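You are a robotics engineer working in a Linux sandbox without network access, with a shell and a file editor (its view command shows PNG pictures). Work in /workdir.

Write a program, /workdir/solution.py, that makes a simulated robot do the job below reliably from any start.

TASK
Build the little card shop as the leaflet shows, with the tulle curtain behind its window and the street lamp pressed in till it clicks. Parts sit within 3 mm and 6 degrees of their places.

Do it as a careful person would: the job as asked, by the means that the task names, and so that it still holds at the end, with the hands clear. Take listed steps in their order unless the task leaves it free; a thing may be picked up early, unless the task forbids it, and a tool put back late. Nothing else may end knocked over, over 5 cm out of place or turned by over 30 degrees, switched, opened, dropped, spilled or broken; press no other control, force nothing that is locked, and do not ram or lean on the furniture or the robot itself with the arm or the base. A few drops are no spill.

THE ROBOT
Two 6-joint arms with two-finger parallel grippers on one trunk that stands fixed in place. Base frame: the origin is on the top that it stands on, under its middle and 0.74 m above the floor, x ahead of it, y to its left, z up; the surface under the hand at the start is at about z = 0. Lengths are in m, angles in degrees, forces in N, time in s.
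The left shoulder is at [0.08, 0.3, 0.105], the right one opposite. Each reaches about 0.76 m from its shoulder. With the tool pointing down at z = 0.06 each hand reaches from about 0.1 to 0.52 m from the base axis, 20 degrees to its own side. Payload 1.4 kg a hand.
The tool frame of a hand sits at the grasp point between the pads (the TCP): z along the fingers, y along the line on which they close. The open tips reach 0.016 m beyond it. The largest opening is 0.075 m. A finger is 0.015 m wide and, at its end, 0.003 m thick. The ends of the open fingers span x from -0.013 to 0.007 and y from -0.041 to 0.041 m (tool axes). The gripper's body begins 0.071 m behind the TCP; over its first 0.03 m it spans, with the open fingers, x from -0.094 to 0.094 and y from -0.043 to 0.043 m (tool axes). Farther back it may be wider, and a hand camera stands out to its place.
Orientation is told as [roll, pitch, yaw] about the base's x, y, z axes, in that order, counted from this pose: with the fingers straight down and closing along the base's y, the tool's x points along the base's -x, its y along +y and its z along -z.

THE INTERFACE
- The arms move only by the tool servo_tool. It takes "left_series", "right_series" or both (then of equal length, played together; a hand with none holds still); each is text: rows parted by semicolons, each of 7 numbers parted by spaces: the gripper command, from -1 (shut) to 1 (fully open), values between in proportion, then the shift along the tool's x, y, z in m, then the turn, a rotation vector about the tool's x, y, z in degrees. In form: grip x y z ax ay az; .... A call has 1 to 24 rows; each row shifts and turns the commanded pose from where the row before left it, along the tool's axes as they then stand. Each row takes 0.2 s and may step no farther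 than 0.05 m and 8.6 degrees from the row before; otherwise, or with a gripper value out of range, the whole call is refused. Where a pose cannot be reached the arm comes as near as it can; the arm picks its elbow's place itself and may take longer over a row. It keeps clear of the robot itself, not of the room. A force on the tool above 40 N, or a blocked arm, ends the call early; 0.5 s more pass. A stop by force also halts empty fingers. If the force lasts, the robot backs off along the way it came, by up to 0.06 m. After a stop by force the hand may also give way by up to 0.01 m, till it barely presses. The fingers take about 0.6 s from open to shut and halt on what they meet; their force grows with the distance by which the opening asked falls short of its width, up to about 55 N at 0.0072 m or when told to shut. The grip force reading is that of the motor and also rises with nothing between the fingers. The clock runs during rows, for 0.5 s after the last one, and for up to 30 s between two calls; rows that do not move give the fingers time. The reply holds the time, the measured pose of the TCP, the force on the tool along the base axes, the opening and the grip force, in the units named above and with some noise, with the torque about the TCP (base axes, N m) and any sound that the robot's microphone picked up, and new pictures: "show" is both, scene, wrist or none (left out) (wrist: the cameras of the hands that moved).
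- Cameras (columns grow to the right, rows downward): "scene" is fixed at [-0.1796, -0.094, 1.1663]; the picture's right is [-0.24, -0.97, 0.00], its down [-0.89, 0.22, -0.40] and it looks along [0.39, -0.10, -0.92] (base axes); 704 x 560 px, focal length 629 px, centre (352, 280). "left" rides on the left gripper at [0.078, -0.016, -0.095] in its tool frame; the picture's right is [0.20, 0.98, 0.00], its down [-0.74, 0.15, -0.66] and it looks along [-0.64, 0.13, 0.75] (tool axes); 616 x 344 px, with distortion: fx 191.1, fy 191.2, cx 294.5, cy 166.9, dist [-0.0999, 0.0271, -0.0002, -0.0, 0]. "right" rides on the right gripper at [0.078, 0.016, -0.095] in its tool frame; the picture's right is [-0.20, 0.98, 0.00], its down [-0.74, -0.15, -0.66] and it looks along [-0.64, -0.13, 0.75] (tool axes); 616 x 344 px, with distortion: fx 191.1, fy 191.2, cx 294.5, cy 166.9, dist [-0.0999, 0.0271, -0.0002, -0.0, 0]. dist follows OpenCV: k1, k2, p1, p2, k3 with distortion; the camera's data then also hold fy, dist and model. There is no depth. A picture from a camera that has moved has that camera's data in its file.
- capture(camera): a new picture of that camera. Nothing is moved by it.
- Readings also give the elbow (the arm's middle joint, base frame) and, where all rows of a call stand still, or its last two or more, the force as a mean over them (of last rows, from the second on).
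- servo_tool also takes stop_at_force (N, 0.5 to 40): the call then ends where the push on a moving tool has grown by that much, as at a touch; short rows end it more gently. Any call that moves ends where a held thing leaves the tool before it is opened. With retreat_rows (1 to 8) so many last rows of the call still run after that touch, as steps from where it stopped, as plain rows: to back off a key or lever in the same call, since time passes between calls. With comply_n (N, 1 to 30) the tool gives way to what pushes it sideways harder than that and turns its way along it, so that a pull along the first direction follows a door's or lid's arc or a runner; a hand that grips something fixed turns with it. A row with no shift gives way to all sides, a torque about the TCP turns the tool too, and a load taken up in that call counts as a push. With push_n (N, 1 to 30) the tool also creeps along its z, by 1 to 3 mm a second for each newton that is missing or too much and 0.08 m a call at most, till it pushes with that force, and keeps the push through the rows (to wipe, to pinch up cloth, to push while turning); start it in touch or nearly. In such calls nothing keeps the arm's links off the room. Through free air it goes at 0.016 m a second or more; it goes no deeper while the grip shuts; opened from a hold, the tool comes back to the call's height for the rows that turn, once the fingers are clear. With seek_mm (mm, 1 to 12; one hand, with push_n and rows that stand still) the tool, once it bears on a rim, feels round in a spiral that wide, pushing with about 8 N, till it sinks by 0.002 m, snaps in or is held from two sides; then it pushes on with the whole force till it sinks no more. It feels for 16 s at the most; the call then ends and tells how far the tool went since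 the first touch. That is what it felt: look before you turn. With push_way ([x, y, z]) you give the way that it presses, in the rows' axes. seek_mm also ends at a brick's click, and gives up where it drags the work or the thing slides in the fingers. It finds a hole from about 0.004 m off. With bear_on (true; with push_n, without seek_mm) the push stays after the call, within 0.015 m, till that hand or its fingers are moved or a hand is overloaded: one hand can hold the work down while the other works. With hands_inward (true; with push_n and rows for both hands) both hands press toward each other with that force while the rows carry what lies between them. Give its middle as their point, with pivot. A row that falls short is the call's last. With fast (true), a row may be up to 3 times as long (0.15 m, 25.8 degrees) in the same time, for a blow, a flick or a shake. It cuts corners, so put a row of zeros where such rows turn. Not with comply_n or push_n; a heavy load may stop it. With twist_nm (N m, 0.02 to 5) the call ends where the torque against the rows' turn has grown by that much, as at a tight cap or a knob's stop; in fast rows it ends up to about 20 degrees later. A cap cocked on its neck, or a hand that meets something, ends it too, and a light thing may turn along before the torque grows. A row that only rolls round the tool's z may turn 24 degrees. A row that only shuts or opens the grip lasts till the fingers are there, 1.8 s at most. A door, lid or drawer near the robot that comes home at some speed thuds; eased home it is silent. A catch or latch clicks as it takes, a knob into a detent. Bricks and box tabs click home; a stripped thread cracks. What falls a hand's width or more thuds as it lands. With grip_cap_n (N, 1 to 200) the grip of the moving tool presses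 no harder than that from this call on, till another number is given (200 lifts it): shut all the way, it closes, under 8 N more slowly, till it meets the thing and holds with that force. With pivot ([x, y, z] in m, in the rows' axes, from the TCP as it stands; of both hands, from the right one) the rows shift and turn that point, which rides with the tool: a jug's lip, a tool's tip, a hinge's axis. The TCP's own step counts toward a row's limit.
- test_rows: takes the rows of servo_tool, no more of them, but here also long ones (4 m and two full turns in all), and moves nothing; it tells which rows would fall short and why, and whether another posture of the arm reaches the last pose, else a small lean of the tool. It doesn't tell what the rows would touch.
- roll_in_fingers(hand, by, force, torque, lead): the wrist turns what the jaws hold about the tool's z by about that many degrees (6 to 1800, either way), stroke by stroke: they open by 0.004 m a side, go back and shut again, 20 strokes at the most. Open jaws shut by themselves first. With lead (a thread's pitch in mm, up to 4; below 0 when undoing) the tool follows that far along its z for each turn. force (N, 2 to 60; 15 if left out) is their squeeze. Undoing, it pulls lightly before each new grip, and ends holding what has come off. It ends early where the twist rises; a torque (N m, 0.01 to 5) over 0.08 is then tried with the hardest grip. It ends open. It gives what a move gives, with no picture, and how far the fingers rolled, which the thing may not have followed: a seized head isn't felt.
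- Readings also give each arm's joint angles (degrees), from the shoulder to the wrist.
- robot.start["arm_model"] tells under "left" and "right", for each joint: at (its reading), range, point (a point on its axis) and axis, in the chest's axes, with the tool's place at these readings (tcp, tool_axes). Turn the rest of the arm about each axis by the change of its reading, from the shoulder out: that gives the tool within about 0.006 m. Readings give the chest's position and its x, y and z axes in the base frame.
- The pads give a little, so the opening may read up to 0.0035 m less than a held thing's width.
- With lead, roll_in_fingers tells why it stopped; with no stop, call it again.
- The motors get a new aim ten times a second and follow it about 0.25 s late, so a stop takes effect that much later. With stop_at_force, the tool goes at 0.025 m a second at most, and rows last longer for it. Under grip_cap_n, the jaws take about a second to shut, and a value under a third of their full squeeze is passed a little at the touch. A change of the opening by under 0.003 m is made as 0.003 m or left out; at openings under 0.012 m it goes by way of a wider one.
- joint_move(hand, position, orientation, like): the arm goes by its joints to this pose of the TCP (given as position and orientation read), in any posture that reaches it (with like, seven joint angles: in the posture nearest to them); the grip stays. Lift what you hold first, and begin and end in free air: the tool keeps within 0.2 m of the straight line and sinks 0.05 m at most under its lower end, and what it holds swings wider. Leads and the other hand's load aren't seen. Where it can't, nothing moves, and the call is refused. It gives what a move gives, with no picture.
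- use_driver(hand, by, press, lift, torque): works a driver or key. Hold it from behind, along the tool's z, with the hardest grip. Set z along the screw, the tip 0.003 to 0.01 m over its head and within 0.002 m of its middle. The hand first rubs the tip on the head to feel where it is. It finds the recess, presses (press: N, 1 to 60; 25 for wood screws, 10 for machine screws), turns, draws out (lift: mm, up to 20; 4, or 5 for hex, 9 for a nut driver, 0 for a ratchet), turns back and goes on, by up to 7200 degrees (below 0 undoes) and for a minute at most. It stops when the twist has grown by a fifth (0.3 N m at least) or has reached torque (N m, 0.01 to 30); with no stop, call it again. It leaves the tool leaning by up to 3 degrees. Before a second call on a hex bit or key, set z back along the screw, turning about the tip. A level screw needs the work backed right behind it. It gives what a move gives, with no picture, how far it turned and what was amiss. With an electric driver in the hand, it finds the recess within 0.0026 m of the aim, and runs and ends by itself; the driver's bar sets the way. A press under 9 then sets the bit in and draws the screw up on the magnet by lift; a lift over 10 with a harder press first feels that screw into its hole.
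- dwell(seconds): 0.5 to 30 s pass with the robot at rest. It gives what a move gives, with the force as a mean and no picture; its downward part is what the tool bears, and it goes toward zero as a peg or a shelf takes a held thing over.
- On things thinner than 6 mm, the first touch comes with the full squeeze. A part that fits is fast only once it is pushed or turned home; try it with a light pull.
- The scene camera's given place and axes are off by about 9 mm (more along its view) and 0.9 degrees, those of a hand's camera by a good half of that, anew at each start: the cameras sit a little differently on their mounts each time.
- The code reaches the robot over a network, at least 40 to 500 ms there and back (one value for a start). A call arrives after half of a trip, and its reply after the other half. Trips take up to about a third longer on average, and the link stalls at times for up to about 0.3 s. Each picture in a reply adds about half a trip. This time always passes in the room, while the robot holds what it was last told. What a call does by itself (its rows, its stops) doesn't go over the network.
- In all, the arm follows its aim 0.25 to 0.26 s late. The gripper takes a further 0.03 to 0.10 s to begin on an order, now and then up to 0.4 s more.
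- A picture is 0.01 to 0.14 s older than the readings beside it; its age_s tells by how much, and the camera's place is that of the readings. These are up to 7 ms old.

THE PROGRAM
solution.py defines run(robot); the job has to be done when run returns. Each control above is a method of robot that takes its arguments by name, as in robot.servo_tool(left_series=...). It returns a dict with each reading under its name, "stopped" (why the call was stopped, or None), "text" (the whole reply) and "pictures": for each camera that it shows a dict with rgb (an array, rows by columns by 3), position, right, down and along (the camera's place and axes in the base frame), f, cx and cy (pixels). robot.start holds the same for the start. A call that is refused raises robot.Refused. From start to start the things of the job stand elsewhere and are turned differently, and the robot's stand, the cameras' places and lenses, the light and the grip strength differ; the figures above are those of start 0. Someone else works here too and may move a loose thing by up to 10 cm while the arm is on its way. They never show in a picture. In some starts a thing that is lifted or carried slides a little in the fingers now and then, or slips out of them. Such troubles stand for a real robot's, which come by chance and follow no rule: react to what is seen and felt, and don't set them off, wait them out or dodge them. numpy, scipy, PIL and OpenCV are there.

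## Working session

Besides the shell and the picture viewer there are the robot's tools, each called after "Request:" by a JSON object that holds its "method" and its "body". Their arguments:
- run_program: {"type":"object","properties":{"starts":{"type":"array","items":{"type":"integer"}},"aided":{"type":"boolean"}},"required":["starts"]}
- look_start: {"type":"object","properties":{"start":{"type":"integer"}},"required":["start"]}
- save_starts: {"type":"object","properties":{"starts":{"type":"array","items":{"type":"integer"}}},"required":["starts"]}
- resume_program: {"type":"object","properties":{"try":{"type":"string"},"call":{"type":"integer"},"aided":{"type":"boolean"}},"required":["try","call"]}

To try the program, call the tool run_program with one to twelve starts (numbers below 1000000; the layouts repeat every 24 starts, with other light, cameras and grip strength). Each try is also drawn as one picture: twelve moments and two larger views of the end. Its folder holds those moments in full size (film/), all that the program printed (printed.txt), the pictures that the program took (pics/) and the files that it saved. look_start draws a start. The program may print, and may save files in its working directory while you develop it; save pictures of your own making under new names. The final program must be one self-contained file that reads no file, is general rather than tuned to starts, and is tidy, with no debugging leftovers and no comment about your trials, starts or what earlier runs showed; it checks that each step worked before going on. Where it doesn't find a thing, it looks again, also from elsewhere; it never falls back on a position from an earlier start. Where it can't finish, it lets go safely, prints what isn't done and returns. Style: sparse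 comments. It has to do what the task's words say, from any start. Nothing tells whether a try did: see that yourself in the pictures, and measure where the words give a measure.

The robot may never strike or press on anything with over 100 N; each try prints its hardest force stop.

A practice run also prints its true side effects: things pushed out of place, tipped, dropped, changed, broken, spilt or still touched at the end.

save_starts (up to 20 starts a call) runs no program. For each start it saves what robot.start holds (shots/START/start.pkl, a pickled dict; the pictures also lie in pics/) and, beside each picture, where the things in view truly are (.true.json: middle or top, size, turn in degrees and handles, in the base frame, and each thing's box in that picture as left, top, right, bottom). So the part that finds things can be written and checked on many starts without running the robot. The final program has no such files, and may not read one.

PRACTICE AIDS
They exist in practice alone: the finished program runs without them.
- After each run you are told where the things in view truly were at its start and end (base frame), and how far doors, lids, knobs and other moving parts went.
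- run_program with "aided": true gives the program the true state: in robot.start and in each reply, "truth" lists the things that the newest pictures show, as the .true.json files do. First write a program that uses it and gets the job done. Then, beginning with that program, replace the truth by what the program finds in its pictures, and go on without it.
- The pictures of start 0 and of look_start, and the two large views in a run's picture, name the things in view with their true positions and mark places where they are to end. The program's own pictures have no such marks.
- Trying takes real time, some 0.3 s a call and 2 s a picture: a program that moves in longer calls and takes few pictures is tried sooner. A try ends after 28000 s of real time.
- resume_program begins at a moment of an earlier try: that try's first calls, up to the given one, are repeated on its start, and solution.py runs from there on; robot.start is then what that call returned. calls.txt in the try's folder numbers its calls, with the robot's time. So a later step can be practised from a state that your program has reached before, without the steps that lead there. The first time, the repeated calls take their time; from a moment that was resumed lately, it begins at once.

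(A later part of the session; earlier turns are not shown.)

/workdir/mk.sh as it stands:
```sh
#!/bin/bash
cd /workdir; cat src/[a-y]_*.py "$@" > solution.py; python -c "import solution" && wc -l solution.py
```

```bash
cd /workdir && ./mk.sh && cp -r src /tmp/src_ctx11 && cat src/d_view.py src/e_search.py src/f_calib.py && cat dev/off.py dev/sum.py && cat dev/tmp/p2.py
```

```text
1957 solution.py


# ---------------------------------------------------------------- pictures

def sample(image, uv):
    flat = uv.reshape(-1, 2).astype(np.float32)
    rows = np.pad(flat, ((0, 1024 - len(flat) % 1024), (0, 0))).reshape(-1, 1024, 2)
    out = cv2.remap(image, rows, None, cv2.INTER_LINEAR, borderMode=cv2.BORDER_REPLICATE)
    return out.reshape((-1,) + image.shape[2:])[:len(flat)].reshape(uv.shape[:-1] + image.shape[2:])


class View:
    """One picture of the hand camera."""

    def __init__(self, picture, gap, model):
        self.rgb = picture['rgb'].astype(np.float32)
        self.grey = self.rgb.mean(2)
        self.light = (self.rgb / 255) ** 2.2
        self.focal = np.array([picture['f'], picture.get('fy', picture['f'])])
        self.centre = np.array([picture['cx'], picture['cy']])
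        self.dist = np.asarray(picture.get('dist', np.zeros(5)))
        told = shift(*np.asarray(picture['position']) * 1000)
        told[:3, :3] = np.transpose([picture['right'], picture['down'], picture['along']])
        self.q = MOTORS.joints(frame(vector(told)) @ inv(MOUNT))
        self.gap, self.board, self.tints, self.fields = gap, None, None, {}
        self.place(model)

    def place(self, model):
        self.shoulder, *_, self.hand = model.links(self.q)
        self.camera = self.hand @ model.mount
        self.fingers = hand_shape(round(self.gap)), self.hand

    def warp(self, xy):
        k1, k2, p1, p2, k3 = self.dist
        x, y = xy[..., 0], xy[..., 1]
        r = np.minimum(x * x + y * y, 6)
        gain = 1 + r * (k1 + r * (k2 + r * k3))
        return np.stack([x * gain + 2 * p1 * x * y + p2 * (r + 2 * x * x),
                         y * gain + 2 * p2 * x * y + p1 * (r + 2 * y * y)], -1)

    def pixel(self, X):
        """Pixels of points in the camera's frame."""
        xy = np.clip(X[..., :2] / np.maximum(X[..., 2:], 1e-3), -9, 9)
        return np.where(X[..., 2:] > 5, self.warp(xy) * self.focal + self.centre, -99)

    def ray(self, uv):
        xy = seen = (uv - self.centre) / self.focal
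        for _ in range(15):
            xy = xy + .8 * (seen - self.warp(xy))
        return np.concatenate([xy, np.ones_like(xy[..., :1])], -1)

    def inside(self, uv, border=3):
        return ((uv > border) & (uv < np.array(self.grey.shape[::-1]) - 1 - border)).all(-1)

    def on_plane(self, uv, z):
        d = self.ray(uv) @ self.camera[:3, :3].T
        return self.camera[:3, 3] + d * (z - self.camera[2, 3]) / np.minimum(d[..., 2:], -1e-3)

    def hidden(self, X, screens, grow=1.):
        """Which of the world points X lie behind one of the (shape, pose) screens."""
        out = np.zeros(len(X), bool)
        for shape, T in screens:
            local = apply(inv(T), np.vstack([self.camera[:3, 3], X]))
            out |= shape.hides(local[0], local[1:], grow)
        return out

    def outline(self, shape, T, screens=()):
        """Points on the edges of a shape that can be seen from here, and their directions."""
        eye = (inv(T) @ self.camera)[:3, 3]
        front = ((eye - shape.points) * shape.normals).sum(-1) > 0
        k = np.flatnonzero((front[0] != front[1]) | (front[0] & shape.sharp))
        k = k[self.inside(self.pixel(apply(inv(self.camera) @ T, shape.points[k])))]
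        k = k[~shape.hides(eye, shape.points[k], -.1)]
        k = k[~self.hidden(apply(T, shape.points[k]), screens)]
        return shape.points[k], shape.along[k]

    def project_edges(self, T, points, along):
        """Pixel, normal and length in the picture of each piece of edge."""
        T = inv(self.camera) @ T
        uv = self.pixel(apply(T, points))
        way = self.pixel(apply(T, points + along)) - uv
        return uv, unit(way[..., ::-1] * [1, -1]), np.linalg.norm(way, axis=-1)

    def edge_field(self, blur):
        """Each pixel's edge as a vector at twice its angle, of length 1 on a clear edge's crest."""
        if blur not in self.fields:
            gy, gx = np.gradient(cv2.GaussianBlur(self.light ** .4, (0, 0), blur), axis=(0, 1))
            crest = cv2.dilate((gx * gx + gy * gy).sum(2), np.ones((2 * round(2 * blur) + 1,) * 2))
            field = np.dstack([(gx * gx - gy * gy).sum(2), 2 * (gx * gy).sum(2)])
            self.fields[blur] = field / (crest + (.025 / blur) ** 2)[..., None]
        return self.fields[blur]

    def find_edges(self, uv, normal, reach):
        """Offset along each normal of the likeliest edge, and its contrast from 0 to 1."""
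        steps = np.arange(-reach - 1.5, reach + 1.6, .5)
        line = uv[:, None] + normal[:, None] * steps[:, None]
        side = normal[:, None, ::-1] * [.7, -.7]
        light = sum(sample(self.light, line + k * side) for k in (-1, 0, 1)) / 3
        light = (light[:, :-2] + 2 * light[:, 1:-1] + light[:, 2:]) / 4
        scale = (light.mean(1, keepdims=True) + .01) ** .6
        slope = np.linalg.norm((light[:, 2:] - light[:, :-2]) / scale, axis=2)
        a, b, c, at = slope[:, :-2], slope[:, 1:-1], slope[:, 2:], steps[3:-3]
        contrast = np.where((b >= a) & (b > c), b * b / (b * b + .12 ** 2), 0)
        best = (contrast * np.exp(-(at / reach) ** 2)).argmax(1)
        a, b, c, contrast = (x[np.arange(len(uv)), best] for x in (a, b, c, contrast))
        return at[best] + .25 * np.clip((c - a) / (2 * b - a - c + 1e-9), -1, 1), contrast


def score_poses(shape, T, poses, sights, blur=.7):
    """How well a shape's outline, as it shows at T, lies on edges at each of the poses near T."""
    score, total = np.zeros(len(poses)), 5.
    for view, carrier, screens in sights:
        points, along = view.outline(shape, carrier @ T, screens)
        k = slice(None, None, len(points) // 150 + 1)
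        uv, normal, length = view.project_edges(carrier @ poses, points[k], along[k] * k.step)
        (a, b), (x, y) = np.moveaxis(sample(view.edge_field(blur), uv), -1, 0), np.moveaxis(normal, -1, 0)
        length = np.median(length, 0)
        score += (a * (x * x - y * y) + 2 * b * x * y).clip(-.2) @ length
        total += length.sum()
    return score / total


def align(shape, T, sights, prior, spread, reaches=(4, 2.5, 1.5), about=np.eye(4)):
    """Fits a shape's pose to edges in pictures.

    Each sight is (view, carrier, screens), with the shape at carrier @ T. The fit is drawn
    toward the pose prior by the spread of the six coordinates of the shape's frame about.
    Gives the pose and the share of the outline that lies on an edge.
    """
    nudges, support = frame(.05 * np.eye(6)), 0.
    for reach in reaches:
        rows = []
        for view, carrier, screens in sights:
            points, along = view.outline(shape, carrier @ T, screens)
            if len(points):
                uv, normal, length = view.project_edges(carrier @ T, points, along)
                moved = view.pixel(apply(inv(view.camera) @ carrier @ T @ nudges, points))
                rows.append(np.c_[((moved - uv) * normal).sum(-1).T / .05,
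                                  np.transpose(view.find_edges(uv, normal, reach)), length])
        if not rows:
            return T, 0.
        rows = np.vstack(rows)
        J, (offset, contrast, length) = rows[:, :6], rows[:, 6:].T
        off = vector(inv(prior @ about) @ T @ about)
        P = (vector(inv(prior @ about) @ T @ nudges @ about) - off).T / .05 / np.reshape(spread, (6, 1))
        step = np.zeros(6)
        for scale in np.array([1, .6, .4, .3, .3]) * reach:
            weight = contrast * length / (1 + ((offset - J @ step) / scale) ** 2) ** 2
            step = np.linalg.solve(J.T * weight @ J + P.T @ P, J.T * weight @ offset - P.T @ (off / spread))
        T = T @ frame(step)
        support = (contrast * (np.abs(offset - J @ step) < .7)) @ length / (length.sum() + 5)
    return T, support


def fit(shape, T, sights, ranges, spread, blur=.7, about=np.eye(4)):
    """Tries all offsets from T that the six ranges make in the frame about, and aligns the best."""
    poses = T @ about @ frame(grid(*ranges)) @ inv(about)
    best = poses[score_poses(shape, T, poses, sights, blur).argmax()]
    return align(shape, best, sights, T, spread, (2 + 1.5 * blur, 2, 1.5), about)


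class Imprint:
    """The edges that a part shows in the hand, as points in the tool's frame."""

    def __init__(self, view, shape, local, screens):
        field = view.edge_field(.7)
        uv = np.argwhere(np.linalg.norm(field, axis=2) > .45)[:, ::-1]
        uv = uv[view.inside(uv)]
        camera = inv(view.hand @ local) @ view.camera
        share = shape.depth(camera[:3, 3], apply(camera, view.ray(uv) * 400), .6)
        X = apply(view.camera, view.ray(uv) * 400 * share[:, None])
        k = np.flatnonzero(share < 1)
        k = k[~view.hidden(X[k], screens, 1.5)]
        k = k[::len(k) // 400 + 1]
        self.points, self.edges = apply(inv(view.hand), X[k]), field[uv[k, 1], uv[k, 0]]

    def follow(self, view, screens):
        """The part's motion in the tool's frame: it slides mostly downward, and turns between the pads."""
        k = ~view.hidden(apply(view.hand, self.points), screens, 3)
        down = unit(-view.hand[2, :3] * [1, 0, 1])
        ways = np.array([np.cross([0, 1, 0], down), down, (0, 0, 0)])

        def score(slides, blur):
            motions = shift(*(slides @ ways).T) @ turn('y', slides[:, 2])
            seen = sample(view.edge_field(blur), view.pixel(apply(inv(view.camera) @ view.hand @ motions, self.points[k])))
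            match = (seen * self.edges[k]).sum((1, 2)) / ((self.edges[k] ** 2).sum() + 25)
            return match - np.linalg.norm(slides * [.012, .004, .004], axis=1), motions
        if k.sum() < 30:
            return EYE
        slides = grid(span(4, 1), range(-3, 13), span(8, 1))
        slides = slides[score(slides, 1.)[0].argmax()] + grid(*[span(1, .25)] * 3)
        (scores, motions), (still, _) = score(slides, .7), score(np.zeros((1, 3)), .7)
        self.dbg = still[0], scores.max(), slides[scores.argmax()]
        if scores.max() < still[0] + .1:
            return EYE
        self.points = apply(motions[scores.argmax()], self.points)
        return motions[scores.argmax()]


# ---------------------------------------------------------------- searching the table

CELL = 3
TABLE = grid(range(-180, 480, CELL), range(-900, 90, CELL), [0]).reshape(220, 330, 3)


def tints(view):
    """Each pixel's shade, redness and blueness against the bare table; NaN on the hand itself."""
    hand = np.zeros(view.grey.shape, np.uint8)
    for rings in view.fingers[0].lofts:
        for piece in zip(rings, rings[1:]):
            X = apply(inv(view.camera) @ view.hand, np.linspace(*piece, 6).reshape(-1, 3))
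            if X[:, 2].min() > 5:
                cv2.fillConvexPoly(hand, cv2.convexHull(view.pixel(X).astype(np.int32)), 1)
    hand = cv2.dilate(hand, np.ones((9, 9))) > 0
    colour = np.where(hand[..., None], np.nan, np.log(view.rgb + 10))
    uv = view.pixel(apply(inv(view.camera), TABLE[60:210:4, 80:280:4].reshape(-1, 3)))
    mat = sample(colour, uv[view.inside(uv)])
    mat = mat[mat[:, 0] - mat[:, 2] > .12]
    if len(mat) < 20:
        return colour * np.nan
    mat = np.median(mat[mat[:, 1] >= np.median(mat[:, 1]) - .3], 0)
    return (colour - mat) @ np.float32([[0, 1, 0], [1, -1, -1], [0, 0, 1]])


def likeness(views, X, colour):
    """How well, from 0 to 1, the pictures agree that the points X have a colour."""
    votes, total = 0., .5
    for view in views:
        if view.tints is None:
            view.tints = tints(view)
        local = apply(inv(view.camera), X.reshape(-1, 3))
        uv = view.pixel(local)
        k = view.inside(uv)
        vote = np.full(len(uv), np.nan)
        vote[k] = np.exp(-(((sample(view.tints, uv[k]) - colour[:3]) / colour[3:]) ** 2).sum(1) / 4)
        weight = np.isfinite(vote) / (1 + (np.linalg.norm(local, axis=1) / 400) ** 4)
        votes, total = votes + np.nan_to_num(vote) * weight, total + weight
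    return (votes / total).reshape(X.shape[:-1]).astype(np.float32)


def colour_peaks(paint, views, yaws, allowed, count):
    """The likeliest poses on the table for a thing with coloured points, and their scores."""
    maps = {}
    scores = np.zeros((len(yaws),) + TABLE.shape[:2], np.float32)
    for point, colour in paint:
        key = round(point[2]), colour
        if key not in maps:
            maps[key] = np.log(likeness(views, TABLE + [0, 0, point[2]], colour) + .08)
        for score, (x, y, _) in zip(scores, apply(turn('z', yaws), [point])[:, 0] / CELL):
            score += cv2.warpAffine(maps[key], np.float32([[1, 0, -y], [0, 1, -x]]), score.shape[::-1],
                                    borderValue=-2.5)
    best, peaks = np.exp(scores.max(0) / len(paint)) * allowed, []
    for _ in range(count):
        i, j = np.unravel_index(best.argmax(), best.shape)
        peaks.append((best[i, j], shift(*TABLE[i, j]) @ turn('z', yaws[scores[:, i, j].argmax()])))
        best[np.linalg.norm(TABLE - TABLE[i, j], axis=2) < 25] = 0
    return peaks


# ---------------------------------------------------------------- calibration

JOINT_PLAY = np.array([.12, .04, .04, .04, .05, .06])
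USUAL = np.r_[np.zeros(14), -.9]
SPREAD = np.array([.01, 1, 1, 2.5, 2.5, 2.5, 3, 3, 10, .5, .5, .5, 1, .3, .5])


def floor_covariance(view, model):
    """How far the plinth as seen may lie from where the joint readings put it."""
    J = model.jacobian(view.q, model.mount @ view.board[0]) * JOINT_PLAY
    return view.board[1] + J @ J.T + np.diag([.2, .2, .2, .03, .03, .03]) ** 2


def calibrate(model, views):
    """Fits the arm to pictures of the plinth at rest; also gives each picture's misfit."""
    q, seen = np.array([v.q for v in views]), np.array([v.board[0] for v in views])
    white = np.linalg.inv(np.linalg.cholesky([floor_covariance(v, model) for v in views]))
    start = level(model.pose(q[-1]) @ model.mount @ seen[-1], 0)

    def misfit(x):
        arm = Kinematics(x[:15])
        plinth = start @ shift(*x[15:17]) @ turn('z', x[17])
        return (white @ vector(inv(arm.pose(q) @ arm.mount @ seen) @ plinth)[..., None]).ravel()
    x = least_squares(lambda x: np.r_[misfit(x), (x[:15] - USUAL) / SPREAD],
                      np.r_[model.values, 0, 0, 0], loss='soft_l1', f_scale=2).x
    return Kinematics(x[:15]), np.sqrt((misfit(x).reshape(-1, 6) ** 2).mean(1))
"""offline builder from a logged picture or snapshot"""
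from rl import *
class Fake:
    start=pickle.load(open('/workdir/shots/0/start.pkl','rb'))
    def test_rows(self,**k): return {'text':'ok'}
def from_pic(p):
    b=Builder(Fake());b.margin=14;b.arm.model=Kinematics(p['model']);b.arm.q=b.arm.aim=p['q'];b.arm.gap=b.arm.opening=p['gap']*1000
    th=p['things'];b.plinth.put(th['plinth'][0]);b.rack.put(th['rack'][0])
    for t in b.parts:
        T,loc=th[t.name]
        if loc is not None: t.base,t.local,b.load=b.arm,loc,t
        elif np.linalg.norm((T-t.home.pose)[:3,3])<12: t.put(T,t.home.host);t.seated=True
        elif t.slot and abs(T[2,3]-6)<3: t.put(T,b.rack)
        else: t.put(T)
    b.by={t.name:t for t in b.parts}
    return b
def from_state(run,n):
    S=pickle.load(open(f'/workdir/runs/{rn(run)}/calls.pkl','rb'))[1];S=S[min(S,key=lambda k:abs(k-n))]
    b=Builder(Fake());a=b.arm;b.margin=14;a.model=Kinematics(S['model']);vars(a).update(S['arm']);a.q=a.aim
    by={t.name:t for t in [b.plinth,b.rack]+b.parts};b.by=dict(by);by['arm']=a;by[None]=None
    for n,(base,local) in S['things'].items(): by[n].base,by[n].local=by[base],local
    b.load=by[S['load']]
    for n,f in S['flags'].items(): by[n].seated,by[n].dropped=f[:2]
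    return b
import sys,glob,re
for f in sorted(glob.glob('/workdir/runs/%03d_*start*/dev.txt'%int(sys.argv[1]))):
    if len(sys.argv)>2 and f.split('start')[1].split('/')[0] not in sys.argv[2:]: continue
    t=open(f).read();out=[];last=None;name=''
    for l in t.split('\n'):
        if l.startswith('=='): name=l[3:].split(' cost')[0];tries=0;cur=len(out);out.append('')
        if re.match(r'   lower (-2|75|-4|2) ',l) and name:
            tries+=1
            if tries>2: out[cur]='%s x%d'%(name,tries)
        if 'SLID' in l: out.append('slid '+name+re.sub(' +',' ',l[l.index('['):-5]))
        if '!! call' in l and 'snap' not in l and 'left the' not in l and 'stopped' not in l: out.append('!'+re.sub(r'.*\(row \d+: |.*\[','',l)[:22])
        m=re.match(r' (examine|clicked) ?(.*?) ?([\d.]+ \[.*?\])? ?TRUE \[(.*?)\] tilt (\d+)',l)
        if m:
            v=[float(x) for x in m[4].split()]
            if max(map(abs,v[:2]))>2.4 or abs(v[2])>1.6 or int(m[5])>3: out.append('BAD %s %s t%s'%(m[2] or 'lamp',[round(x) for x in v[:3]],m[5]))
        if l and not l.startswith((' ','==')) and l!=last: out.append(l.replace('Trouble with the ','T:').replace(' does not stand right; it is taken again.',' redo')[:90]);last=l
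    o2=[]
    for o in out:
        if o and (not o2 or o2[-1]!=o): o2.append(o)
    print(f.split('/')[3][4:],' | '.join(o2))
import sys;sys.path.insert(0,'/tmp')
from p1 import *
class R:
    start=pickle.load(open('/workdir/shots/0/start.pkl','rb'));n=0
    def test_rows(self,**k): R.n+=1;return {'text':'ok'}
def one(s):
    b=Builder(R());b.plinth,b.rack,b.parts=layout(s);b.margin=14;R.n=0
    if s==2: b.parts[1].put(shift(118,-274,0))
    out=[];t0=time.time()
    for p in b.parts:
        if p.local is None: out.append(p.name+' ?');p.put(p.home.pose,p.home.host);continue
        for k in range(3):
            try: g,site=b.plan(p,False)
            except Trouble as e: out.append(p.name+' XXX');p.put(p.home.pose,p.home.host);break
            if k or site.host is not p.home.host or b.cost>5: out.append('%s %.1f t%.0f%s'%(p.name,b.cost,np.degrees(np.arcsin(g[2,0])),'' if site.host is p.home.host else ' >%s %.0f'%(np.round(site.mouth[:2]),yaw_of(site.local))))
            p.base,p.local=site.host,site.local
            if site.host is p.home.host: break
    return '%d %s  %.0fs %d'%(s,' | '.join(out),time.time()-t0,R.n)
from multiprocessing import Pool
with Pool(4) as P:
    for l in P.imap(one,map(int,sys.argv[1:])): print(l,flush=True)
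```

Request:
{"method": "run_program", "body": {"starts": [28,29]}}

```text
start 28: the program ran to its end; ended at 1104 s after 583 calls; force stops 0; side effects: none; picture: runs/035_start28/film.png
truly, at the start (base frame, m): shop plinth middle [0.337, -0.335, 0.051], turned 175.0 degrees; striped rear wall middle [0.41, -0.138, 0.048], turned -95.0 degrees; short side wall middle [0.239, -0.164, 0.048], turned -95.0 degrees; short side wall middle [0.301, -0.089, 0.048], turned -95.0 degrees; shop front wall middle [0.354, -0.133, 0.048], turned -95.0 degrees; tulle curtain middle [0.183, -0.159, 0.045], turned -95.0 degrees; arched gate middle [0.189, -0.069, 0.04], turned -95.0 degrees; little dress form middle [0.095, -0.414, 0.035], turned 62.0 degrees; little shop counter middle [0.26, -0.564, 0.017], turned -137.0 degrees; little rose pot middle [0.145, -0.435, 0.016], turned -12.0 degrees; little rose pot middle [0.057, -0.574, 0.016], turned -46.0 degrees; lattice roof middle [0.374, -0.565, 0.023], turned 82.0 degrees; roof sign middle [0.245, -0.079, 0.024], turned -95.0 degrees; brick chimney middle [0.195, -0.534, 0.017], turned 122.0 degrees; little street lamp middle [0.194, -0.576, 0.038], turned 107.0 degrees; blue house page middle [0.37, 0.295, 0.005], turned -92.0 degrees
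truly, at the end (base frame, m): shop plinth middle [0.337, -0.335, 0.051], turned 175.0 degrees; striped rear wall middle [0.41, -0.138, 0.048], turned -95.0 degrees; short side wall middle [0.239, -0.164, 0.048], turned -95.0 degrees; short side wall middle [0.301, -0.089, 0.048], turned -95.0 degrees; shop front wall middle [0.354, -0.133, 0.048], turned -95.0 degrees; tulle curtain middle [0.183, -0.159, 0.045], turned -95.0 degrees; arched gate middle [0.189, -0.069, 0.04], turned -95.0 degrees; little dress form middle [0.309, -0.347, 0.043], turned 176.0 degrees; little shop counter middle [0.368, -0.373, 0.025], turned -5.0 degrees; little rose pot middle [0.145, -0.435, 0.016], turned -12.0 degrees; little rose pot middle [0.057, -0.574, 0.016], turned -46.0 degrees; lattice roof middle [0.374, -0.565, 0.023], turned 82.0 degrees; roof sign middle [0.245, -0.079, 0.024], turned -95.0 degrees; brick chimney middle [0.195, -0.534, 0.017], turned 122.0 degrees; little street lamp middle [0.194, -0.576, 0.038], turned 107.0 degrees; blue house page middle [0.37, 0.295, 0.005], turned -92.0 degrees
Trouble with the dress form: the dress form is nowhere to be seen.
Trouble with the dress form: the dress form is nowhere to be seen.
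Trouble with the dress form: the dress form is nowhere to be seen.
Trouble with the dress form: the dress form is nowhere to be seen.
Trouble with the dress form: the dress form is nowhere to be seen.
Trouble with the dress form: no grasp will do.
Trouble with the dress form: no grasp will do.
Stopping: the dress form could not be set in.
Not done: dress form, curtain, rear wall, left wall, right wall, gate, front wall, left pot, right pot, lamp, roof, chimney, sign.

start 29: the program ran to its end; ended at 1638 s after 981 calls; force stops 0; side effects: none; picture: runs/035_start29/film.png
truly, at the start (base frame, m): shop plinth middle [0.273, -0.293, 0.051], turned -85.0 degrees; striped rear wall middle [0.441, -0.077, 0.048], turned -92.0 degrees; short side wall middle [0.272, -0.111, 0.048], turned -92.0 degrees; short side wall middle [0.331, -0.033, 0.048], turned -92.0 degrees; shop front wall middle [0.385, -0.075, 0.048], turned -92.0 degrees; tulle curtain middle [0.216, -0.11, 0.045], turned -92.0 degrees; arched gate middle [0.218, -0.02, 0.04], turned -92.0 degrees; little dress form middle [0.436, -0.237, 0.035], turned 81.0 degrees; little shop counter middle [0.036, -0.523, 0.017], turned 68.0 degrees; little rose pot middle [0.155, -0.595, 0.016], turned 168.0 degrees; little rose pot middle [0.155, -0.358, 0.016], turned -4.0 degrees; lattice roof middle [0.374, -0.571, 0.023], turned -94.0 degrees; roof sign middle [0.273, -0.026, 0.024], turned -92.0 degrees; brick chimney middle [0.444, -0.319, 0.017], turned -46.0 degrees; little street lamp middle [0.271, -0.547, 0.038], turned 110.0 degrees; blue house page middle [0.37, 0.345, 0.005], turned -92.0 degrees
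truly, at the end (base frame, m): shop plinth middle [0.274, -0.293, 0.051], turned -85.0 degrees; striped rear wall middle [0.335, -0.288, 0.058], turned 95.0 degrees; shop front wall middle [0.252, -0.295, 0.058], turned -85.0 degrees; little rose pot middle [0.216, -0.304, 0.024], turned -157.0 degrees; little rose pot middle [0.22, -0.344, 0.024], turned -60.0 degrees; lattice roof middle [0.294, -0.292, 0.118], turned -86.0 degrees; roof sign middle [0.292, -0.276, 0.149], turned -87.0 degrees; brick chimney middle [0.296, -0.327, 0.148], turned 4.0 degrees; blue house page middle [0.37, 0.345, 0.005], turned -92.0 degrees; brass thumb nut middle [0.27, 0.18, 0.006], turned 90.0 degrees; shop-front cover middle [0.218, 0.3, 0.006], turned -88.0 degrees; card shop leaflet middle [0.585, -0.297, 0.133], turned -93.0 degrees; wooden spacer bead middle [0.218, 0.19, 0.005], turned 90.0 degrees; brass thumb nut middle [0.27, 0.124, 0.006], turned 90.0 degrees; scrapbook leaflet middle [0.579, 0.48, 0.133], turned -90.0 degrees; wooden spacer bead middle [0.218, 0.142, 0.005], turned 90.0 degrees
Trouble with the dress form: it would not go in.
Trouble with the rear wall: the rack is not where it was.
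Trouble with the right pot: the right pot is not where it was.
The shop is built.
```

View /workdir/runs/035_start28/film.png

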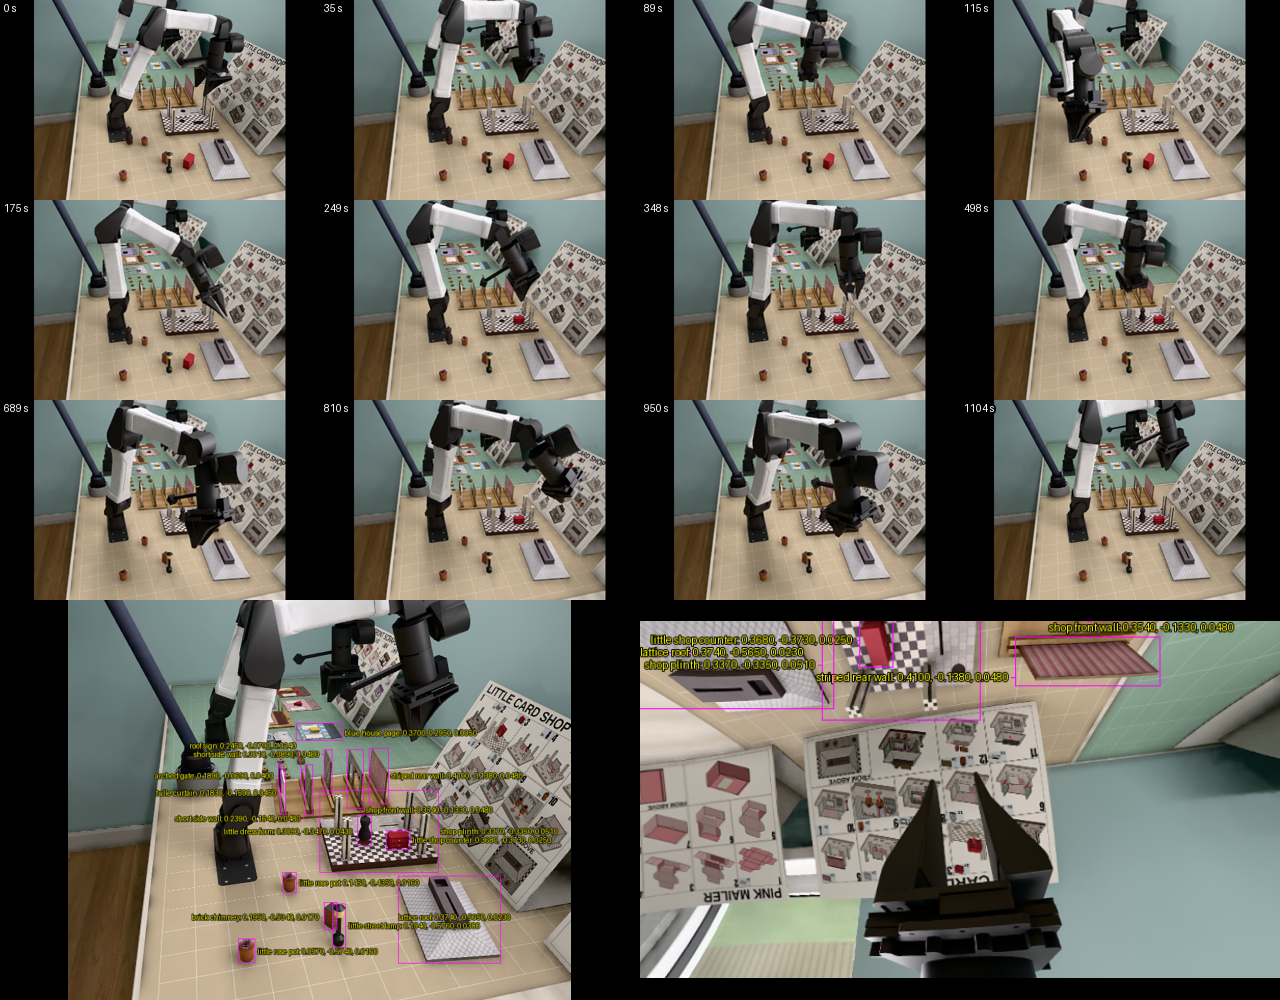

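View /workdir/runs/035_start29/film.png

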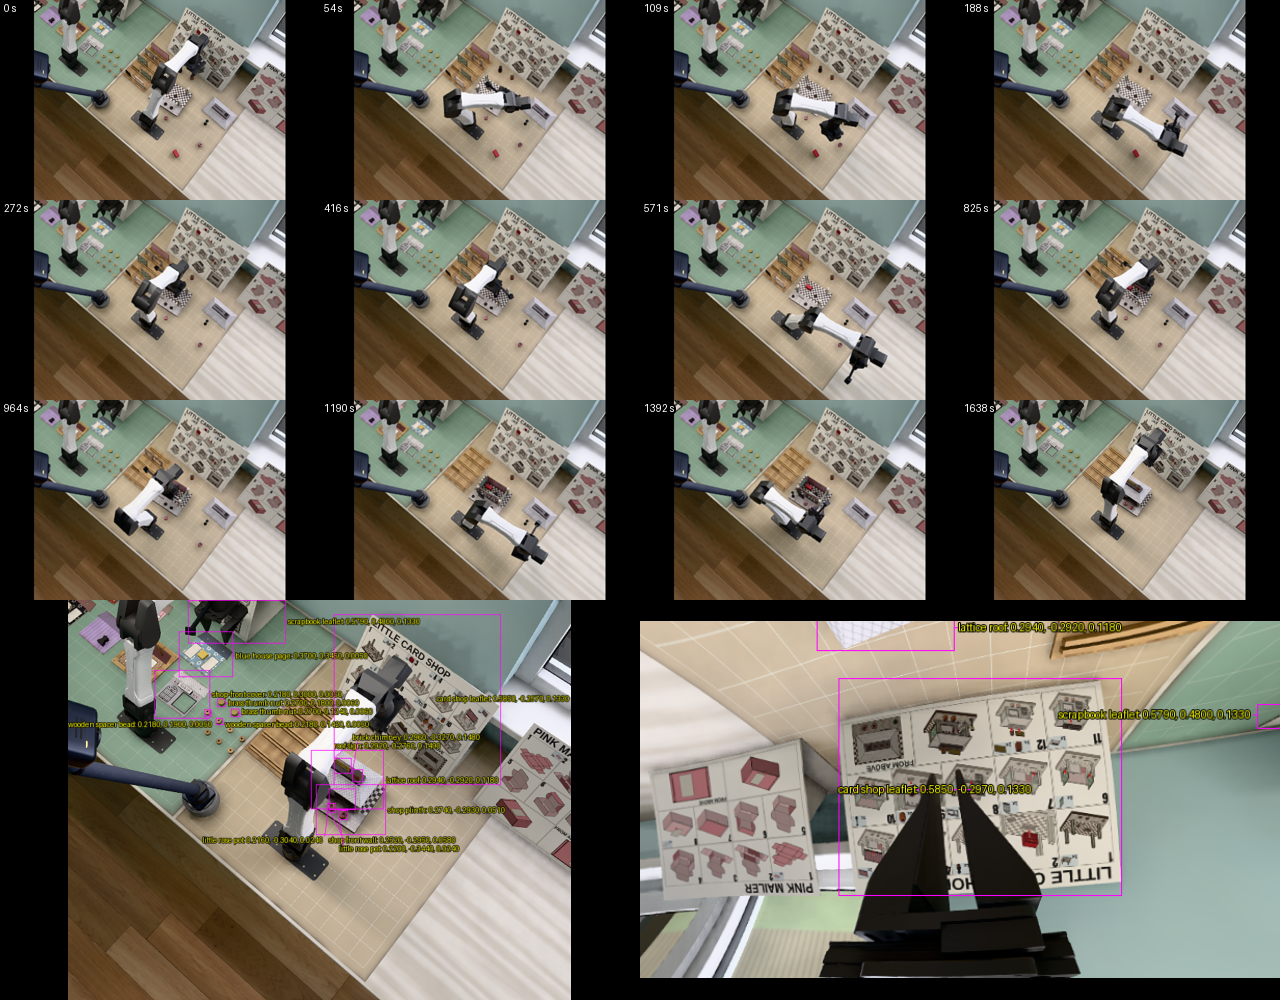

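```bash
cd /workdir && ls runs/035_start28 runs/035_start28/pics | head -60; ls runs/035_start28/pics | wc -l; sed -n 60,150p runs/035_start28/calls.txt | cut -c1-150
```

```text
runs/035_start28:
calls.txt
film
film.png
pics
printed.txt
solution.py

runs/035_start28/pics:
000_left.json
000_left.png
000_right.json
000_right.png
000_scene.json
000_scene.png
004_right.json
004_right.png
007_right.json
007_right.png
009_right.json
009_right.png
012_right.json
012_right.png
014_right.json
014_right.png
017_right.json
017_right.png
019_right.json
019_right.png
021_right.json
021_right.png
024_right.json
024_right.png
026_right.json
026_right.png
029_right.json
029_right.png
031_right.json
031_right.png
034_right.json
034_right.png
036_right.json
036_right.png
039_right.json
039_right.png
041_right.json
041_right.png
044_right.json
044_right.png
046_right.json
046_right.png
049_right.json
049_right.png
052_right.json
052_right.png
055_right.json
055_right.png
057_right.json
057_right.png
060_right.json
468
60 115.5 s servo_tool
61 120.9 s servo_tool
62 124.7 s servo_tool
63 124.8 s capture
64 127.2 s servo_tool
65 127.3 s capture
66 132.8 s servo_tool
67 138.3 s servo_tool
68 138.4 s capture
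69 140.9 s servo_tool
70 141.0 s capture
71 146.5 s servo_tool
72 151.9 s servo_tool
73 156.1 s servo_tool
74 156.2 s capture
75 158.9 s servo_tool
76 159.0 s capture
77 164.5 s servo_tool
78 169.9 s servo_tool
79 175.3 s servo_tool
80 175.4 s capture
81 177.4 s servo_tool
82 177.5 s capture
83 183.1 s servo_tool
84 188.5 s servo_tool
85 191.7 s servo_tool
86 191.7 s capture
87 195.5 s servo_tool
88 195.6 s capture
89 197.5 s servo_tool
90 197.6 s capture
91 199.7 s servo_tool
92 200.5 s servo_tool
93 201.5 s servo_tool
94 201.6 s capture
95 202.5 s servo_tool
96 204.8 s servo_tool
97 204.8 s capture
98 210.5 s servo_tool
99 213.3 s servo_tool
100 213.4 s capture
101 215.9 s servo_tool
102 216.0 s capture
103 217.1 s servo_tool
104 217.9 s servo_tool
105 218.7 s servo_tool
106 218.8 s capture
107 220.6 s servo_tool
108 222.3 s servo_tool
109 223.9 s servo_tool
110 225.5 s servo_tool
111 226.7 s servo_tool
112 227.9 s servo_tool
113 229.1 s servo_tool
114 229.9 s servo_tool
115 230.7 s servo_tool
116 231.8 s servo_tool
117 233.8 s servo_tool
118 233.9 s capture
119 235.7 s test_rows
120 236.4 s test_rows
121 237.1 s test_rows
122 237.8 s test_rows
123 238.7 s test_rows
124 239.5 s test_rows
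125 240.2 s test_rows
126 240.8 s test_rows
127 241.6 s test_rows
128 242.8 s test_rows
129 243.8 s test_rows
130 245.0 s test_rows
131 245.9 s test_rows
132 247.0 s test_rows
133 247.9 s test_rows
134 248.8 s test_rows
135 249.7 s test_rows
136 250.5 s test_rows
137 251.6 s test_rows
138 252.7 s test_rows
139 253.6 s test_rows
140 254.8 s test_rows
141 255.9 s test_rows
142 257.3 s test_rows
143 258.5 s test_rows
144 259.6 s test_rows
145 260.5 s test_rows
146 261.7 s test_rows
147 263.2 s test_rows
148 264.6 s test_rows
149 266.0 s test_rows
150 266.6 s test_rows
```

```bash
cd /workdir && ./mk.sh dev/hook.py dev/x6.py && cat dev/rl.py dev/tmp/v1.py
```

```text
2101 solution.py
from lib import *
def rn(run):
    a=run.strip('/').split('_');return glob.glob('/workdir/runs/%03d_*%s'%(int(a[0]),'start'+a[1].replace('start','') if len(a)>1 else ''))[0].split('/')[-1]
def load(run):
    L=[p for f in sorted(glob.glob(f'/workdir/runs/{rn(run)}/log*.pkl')) for p in pickle.load(open(f,'rb'))]
    class Lazy(dict):
        def __missing__(s,i):
            p=L[i];v=View(p,p['gap']*1000,Kinematics(p['model']));v.p=p;s[i]=v;return v
    return L,Lazy()
def calls(run): return pickle.load(open(f'/workdir/runs/{rn(run)}/calls.pkl','rb'))[0]
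_pl=Thing('plinth',PLINTH);KIT={p.name:p for p in kit(_pl,Thing('rack',RACK))};SH={n:p.shape for n,p in KIT.items()};SH.update(plinth=PLINTH,rack=RACK)
def scr(v,*but): return [v.fingers]+[(SH[n],T) for n,(T,_) in v.p['things'].items() if n not in but]
def whole(v,names,S=2.9):
    pts=[]
    for n,col in zip(names,[(0,255,0),(255,0,255),(0,255,255),(255,255,0)]*4):
        T=v.p['things'][n][0];p,_=v.outline(SH[n],T,scr(v,n));pts.append((v.pixel(apply(inv(v.camera)@T,p)),col))
    return zoom(v,np.array([[0,0],[615,343]]),S=S,pad=0,pts=pts)
NAMES = {'counter': 'little shop counter', 'dress form': 'little dress form', 'lamp': 'little street lamp', 'roof': 'lattice roof',
         'chimney': 'brick chimney', 'left pot': 'little rose pot', 'right pot': 'little rose pot', 'curtain': 'tulle curtain',
         'rear wall': 'striped rear wall', 'left wall': 'short side wall', 'right wall': 'short side wall', 'gate': 'arched gate',
         'front wall': 'shop front wall', 'sign': 'roof sign', 'plinth': 'shop plinth'}
def tr(p,name): return [t for t in p['truth'] or [] if t['name']==NAMES[name]]
def true_centre(p,name):
    """true centre of the held part in my world, by way of the plinth"""
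    P=tr(p,'plinth');t=tr(p,name)
    if not P or not t: return None
    t=max(t,key=lambda t:t['centre'][2]);P=P[0];Pt=shift(P['centre'][0]*1000,P['centre'][1]*1000,0)@turn('z',P['yaw'])
    return apply(p['things']['plinth'][0]@inv(Pt),[np.array(t['centre'])*1000])[0]
def episodes(L):
    out={}
    for i,p in enumerate(L):
        if p['tag'] in KIT: out.setdefault(p['tag'],[]).append(i)
    return out
def true_local(L,V,name,idx):
    """true centre in the hand frame"""
    c=[apply(inv(V[i].hand),[true_centre(L[i],name)])[0] for i in idx if L[i]['things'][name][1] is not None and i>=idx[0]+5 and true_centre(L[i],name) is not None]
    return np.mean(c,0) if c else None
SURVEYS=['020_start%d/'%s for s in (1,2,3,4,9,11,14,16,18,21,22,23)]
def survey(run):
    """views re-placed with the calibrated model, and true poses in my world"""
    L=pickle.load(open(glob.glob(f'/workdir/runs/{run}log.pkl')[0],'rb'));m=Kinematics(L[19]['model'])
    V=[View(p,p['gap']*1000,m) for p in L[:19]];T={}
    for p in L[:20]:
        for t in p['truth'] or []:
            U=shift(t['centre'][0]*1000,t['centre'][1]*1000,t['foot_top_z'][0]*1000)@turn('z',t['yaw'])
            l=T.setdefault(t['name'],[]);k=[i for i,W in enumerate(l) if np.linalg.norm(W-U)<3]
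            if not k: l.append(U)
    P=L[19]['things']['plinth'][0];Q=T['shop plinth'][-1]
    a=np.angle(complex(*(P[:2,3]-BASE[:2]))/complex(*(Q[:2,3]-BASE[:2])),deg=True);A=shift(*BASE)@turn('z',a)@shift(*-BASE);A=P@inv(Q)
    out={n:[A@U for U in T.get(NAMES[n],[])] for n in NAMES}
    out['rack']=[A@level(T['shop front wall'][0],0)@shift(0,-56)];out['plinth']=[P]
    return V,out,m
import sys;sys.path.insert(0,'/workdir/dev')
from rl import *
ims=[]
for a in sys.argv[2:]:
    run,i=a.split(':');L,V=load(run);v=V[int(i)];ims.append(whole(v,sys.argv[1].split(','),S=2.0))
cv2.imwrite('/tmp/o.png',np.vstack(ims))
```

Request:
{"method": "run_program", "body": {"starts": [28,29], "aided": true}}

```text
start 28: the program ran to its end; ended at 1320 s after 854 calls; force stops 0; side effects: none; picture: runs/036_start28/film.png
truly, at the start (base frame, m): shop plinth middle [0.337, -0.335, 0.051], turned 175.0 degrees; striped rear wall middle [0.41, -0.138, 0.048], turned -95.0 degrees; short side wall middle [0.239, -0.164, 0.048], turned -95.0 degrees; short side wall middle [0.301, -0.089, 0.048], turned -95.0 degrees; shop front wall middle [0.354, -0.133, 0.048], turned -95.0 degrees; tulle curtain middle [0.183, -0.159, 0.045], turned -95.0 degrees; arched gate middle [0.189, -0.069, 0.04], turned -95.0 degrees; little dress form middle [0.095, -0.414, 0.035], turned 62.0 degrees; little shop counter middle [0.26, -0.564, 0.017], turned -137.0 degrees; little rose pot middle [0.145, -0.435, 0.016], turned -12.0 degrees; little rose pot middle [0.057, -0.574, 0.016], turned -46.0 degrees; lattice roof middle [0.374, -0.565, 0.023], turned 82.0 degrees; roof sign middle [0.245, -0.079, 0.024], turned -95.0 degrees; brick chimney middle [0.195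, -0.534, 0.017], turned 122.0 degrees; little street lamp middle [0.194, -0.576, 0.038], turned 107.0 degrees; blue house page middle [0.37, 0.295, 0.005], turned -92.0 degrees
truly, at the end (base frame, m): shop plinth middle [0.337, -0.335, 0.051], turned 175.0 degrees; striped rear wall middle [0.331, -0.398, 0.058], turned 175.0 degrees; short side wall middle [0.263, -0.348, 0.058], turned 85.0 degrees; arched gate middle [0.378, -0.3, 0.042], turned 176.0 degrees; lattice roof middle [0.336, -0.355, 0.118], turned 174.0 degrees; roof sign middle [0.352, -0.357, 0.149], turned 173.0 degrees; brick chimney middle [0.301, -0.351, 0.148], turned 174.0 degrees; little street lamp middle [0.422, -0.283, 0.046], turned -49.0 degrees; blue house page middle [0.37, 0.295, 0.005], turned -92.0 degrees; shop-front cover middle [0.218, 0.25, 0.006], turned -88.0 degrees; scrapbook leaflet middle [0.579, 0.43, 0.133], turned -90.0 degrees; brass thumb nut middle [0.27, 0.13, 0.006], turned 90.0 degrees; back cover middle [0.23, 0.43, 0.035], turned -90.0 degrees; card shop leaflet middle [0.591, -0.37, 0.133], turned -90.0 degrees; wooden spacer bead middle [0.218, 0.14, 0.005], turned 90.0 degrees; brass thumb nut middle [0.27, 0.074, 0.006], turned 90.0 degrees

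start 29: the program ran to its end; ended at 1606 s after 928 calls; force stops 0; side effects: none; picture: runs/036_start29/film.png
truly, at the start (base frame, m): shop plinth middle [0.273, -0.293, 0.051], turned -85.0 degrees; striped rear wall middle [0.441, -0.077, 0.048], turned -92.0 degrees; short side wall middle [0.272, -0.111, 0.048], turned -92.0 degrees; short side wall middle [0.331, -0.033, 0.048], turned -92.0 degrees; shop front wall middle [0.385, -0.075, 0.048], turned -92.0 degrees; tulle curtain middle [0.216, -0.11, 0.045], turned -92.0 degrees; arched gate middle [0.218, -0.02, 0.04], turned -92.0 degrees; little dress form middle [0.436, -0.237, 0.035], turned 81.0 degrees; little shop counter middle [0.036, -0.523, 0.017], turned 68.0 degrees; little rose pot middle [0.155, -0.595, 0.016], turned 168.0 degrees; little rose pot middle [0.155, -0.358, 0.016], turned -4.0 degrees; lattice roof middle [0.374, -0.571, 0.023], turned -94.0 degrees; roof sign middle [0.273, -0.026, 0.024], turned -92.0 degrees; brick chimney middle [0.444, -0.319, 0.017], turned -46.0 degrees; little street lamp middle [0.271, -0.547, 0.038], turned 110.0 degrees; blue house page middle [0.37, 0.345, 0.005], turned -92.0 degrees
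truly, at the end (base frame, m): shop plinth middle [0.274, -0.292, 0.051], turned -87.0 degrees; striped rear wall middle [0.335, -0.288, 0.058], turned 93.0 degrees; shop front wall middle [0.252, -0.293, 0.058], turned -87.0 degrees; little rose pot middle [0.216, -0.301, 0.024], turned -144.0 degrees; little rose pot middle [0.218, -0.341, 0.024], turned -62.0 degrees; lattice roof middle [0.293, -0.29, 0.118], turned -86.0 degrees; roof sign middle [0.292, -0.274, 0.149], turned -85.0 degrees; brick chimney middle [0.296, -0.325, 0.148], turned 4.0 degrees; blue house page middle [0.37, 0.345, 0.005], turned -92.0 degrees; brass thumb nut middle [0.27, 0.18, 0.006], turned 90.0 degrees; shop-front cover middle [0.218, 0.3, 0.006], turned -88.0 degrees; card shop leaflet middle [0.585, -0.297, 0.133], turned -93.0 degrees; wooden spacer bead middle [0.218, 0.19, 0.005], turned 90.0 degrees; brass thumb nut middle [0.27, 0.124, 0.006], turned 90.0 degrees; scrapbook leaflet middle [0.579, 0.48, 0.133], turned -90.0 degrees; wooden spacer bead middle [0.218, 0.142, 0.005], turned 90.0 degrees
```

```bash
cd /workdir && python dev/sum.py 36; grep -n "dress" runs/036_start28/dev.txt | head -20
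```

```text
start28 gate x4 | lamp x5 | T:roof: the roof is not where it was. | The shop is built. | t 1319.7
start29 slid counter[-0.25 2.25 -1.5 ] | curtain x15 | rear wall x6 | BAD curtain [0, 6, 0] t11 | The curtain redo | The shop is built. | t 1605.7
4:   search dress form 0.75 0.57 tilt 0
13:   locate dress form 34 0.51 [  89.18 -414.85    0.13    0.  ]
30:== dress form cost 2.2 tilt 30 [ 0.  0. 54.] to [26. 14. 16.] pic 53 call 229
31:   locate dress form 53 0.53 [  88.62 -413.64    0.16   -0.  ]
32:   locate dress form 54 0.50 [  88.78 -413.63    0.19   -0.  ]
41: examine dress form 0.39 [-0.2  0.8 -0.2 -0.   0.  -0. ] TRUE [0.85 0.39 0.   2.  ] tilt 0 pic 65 5
```

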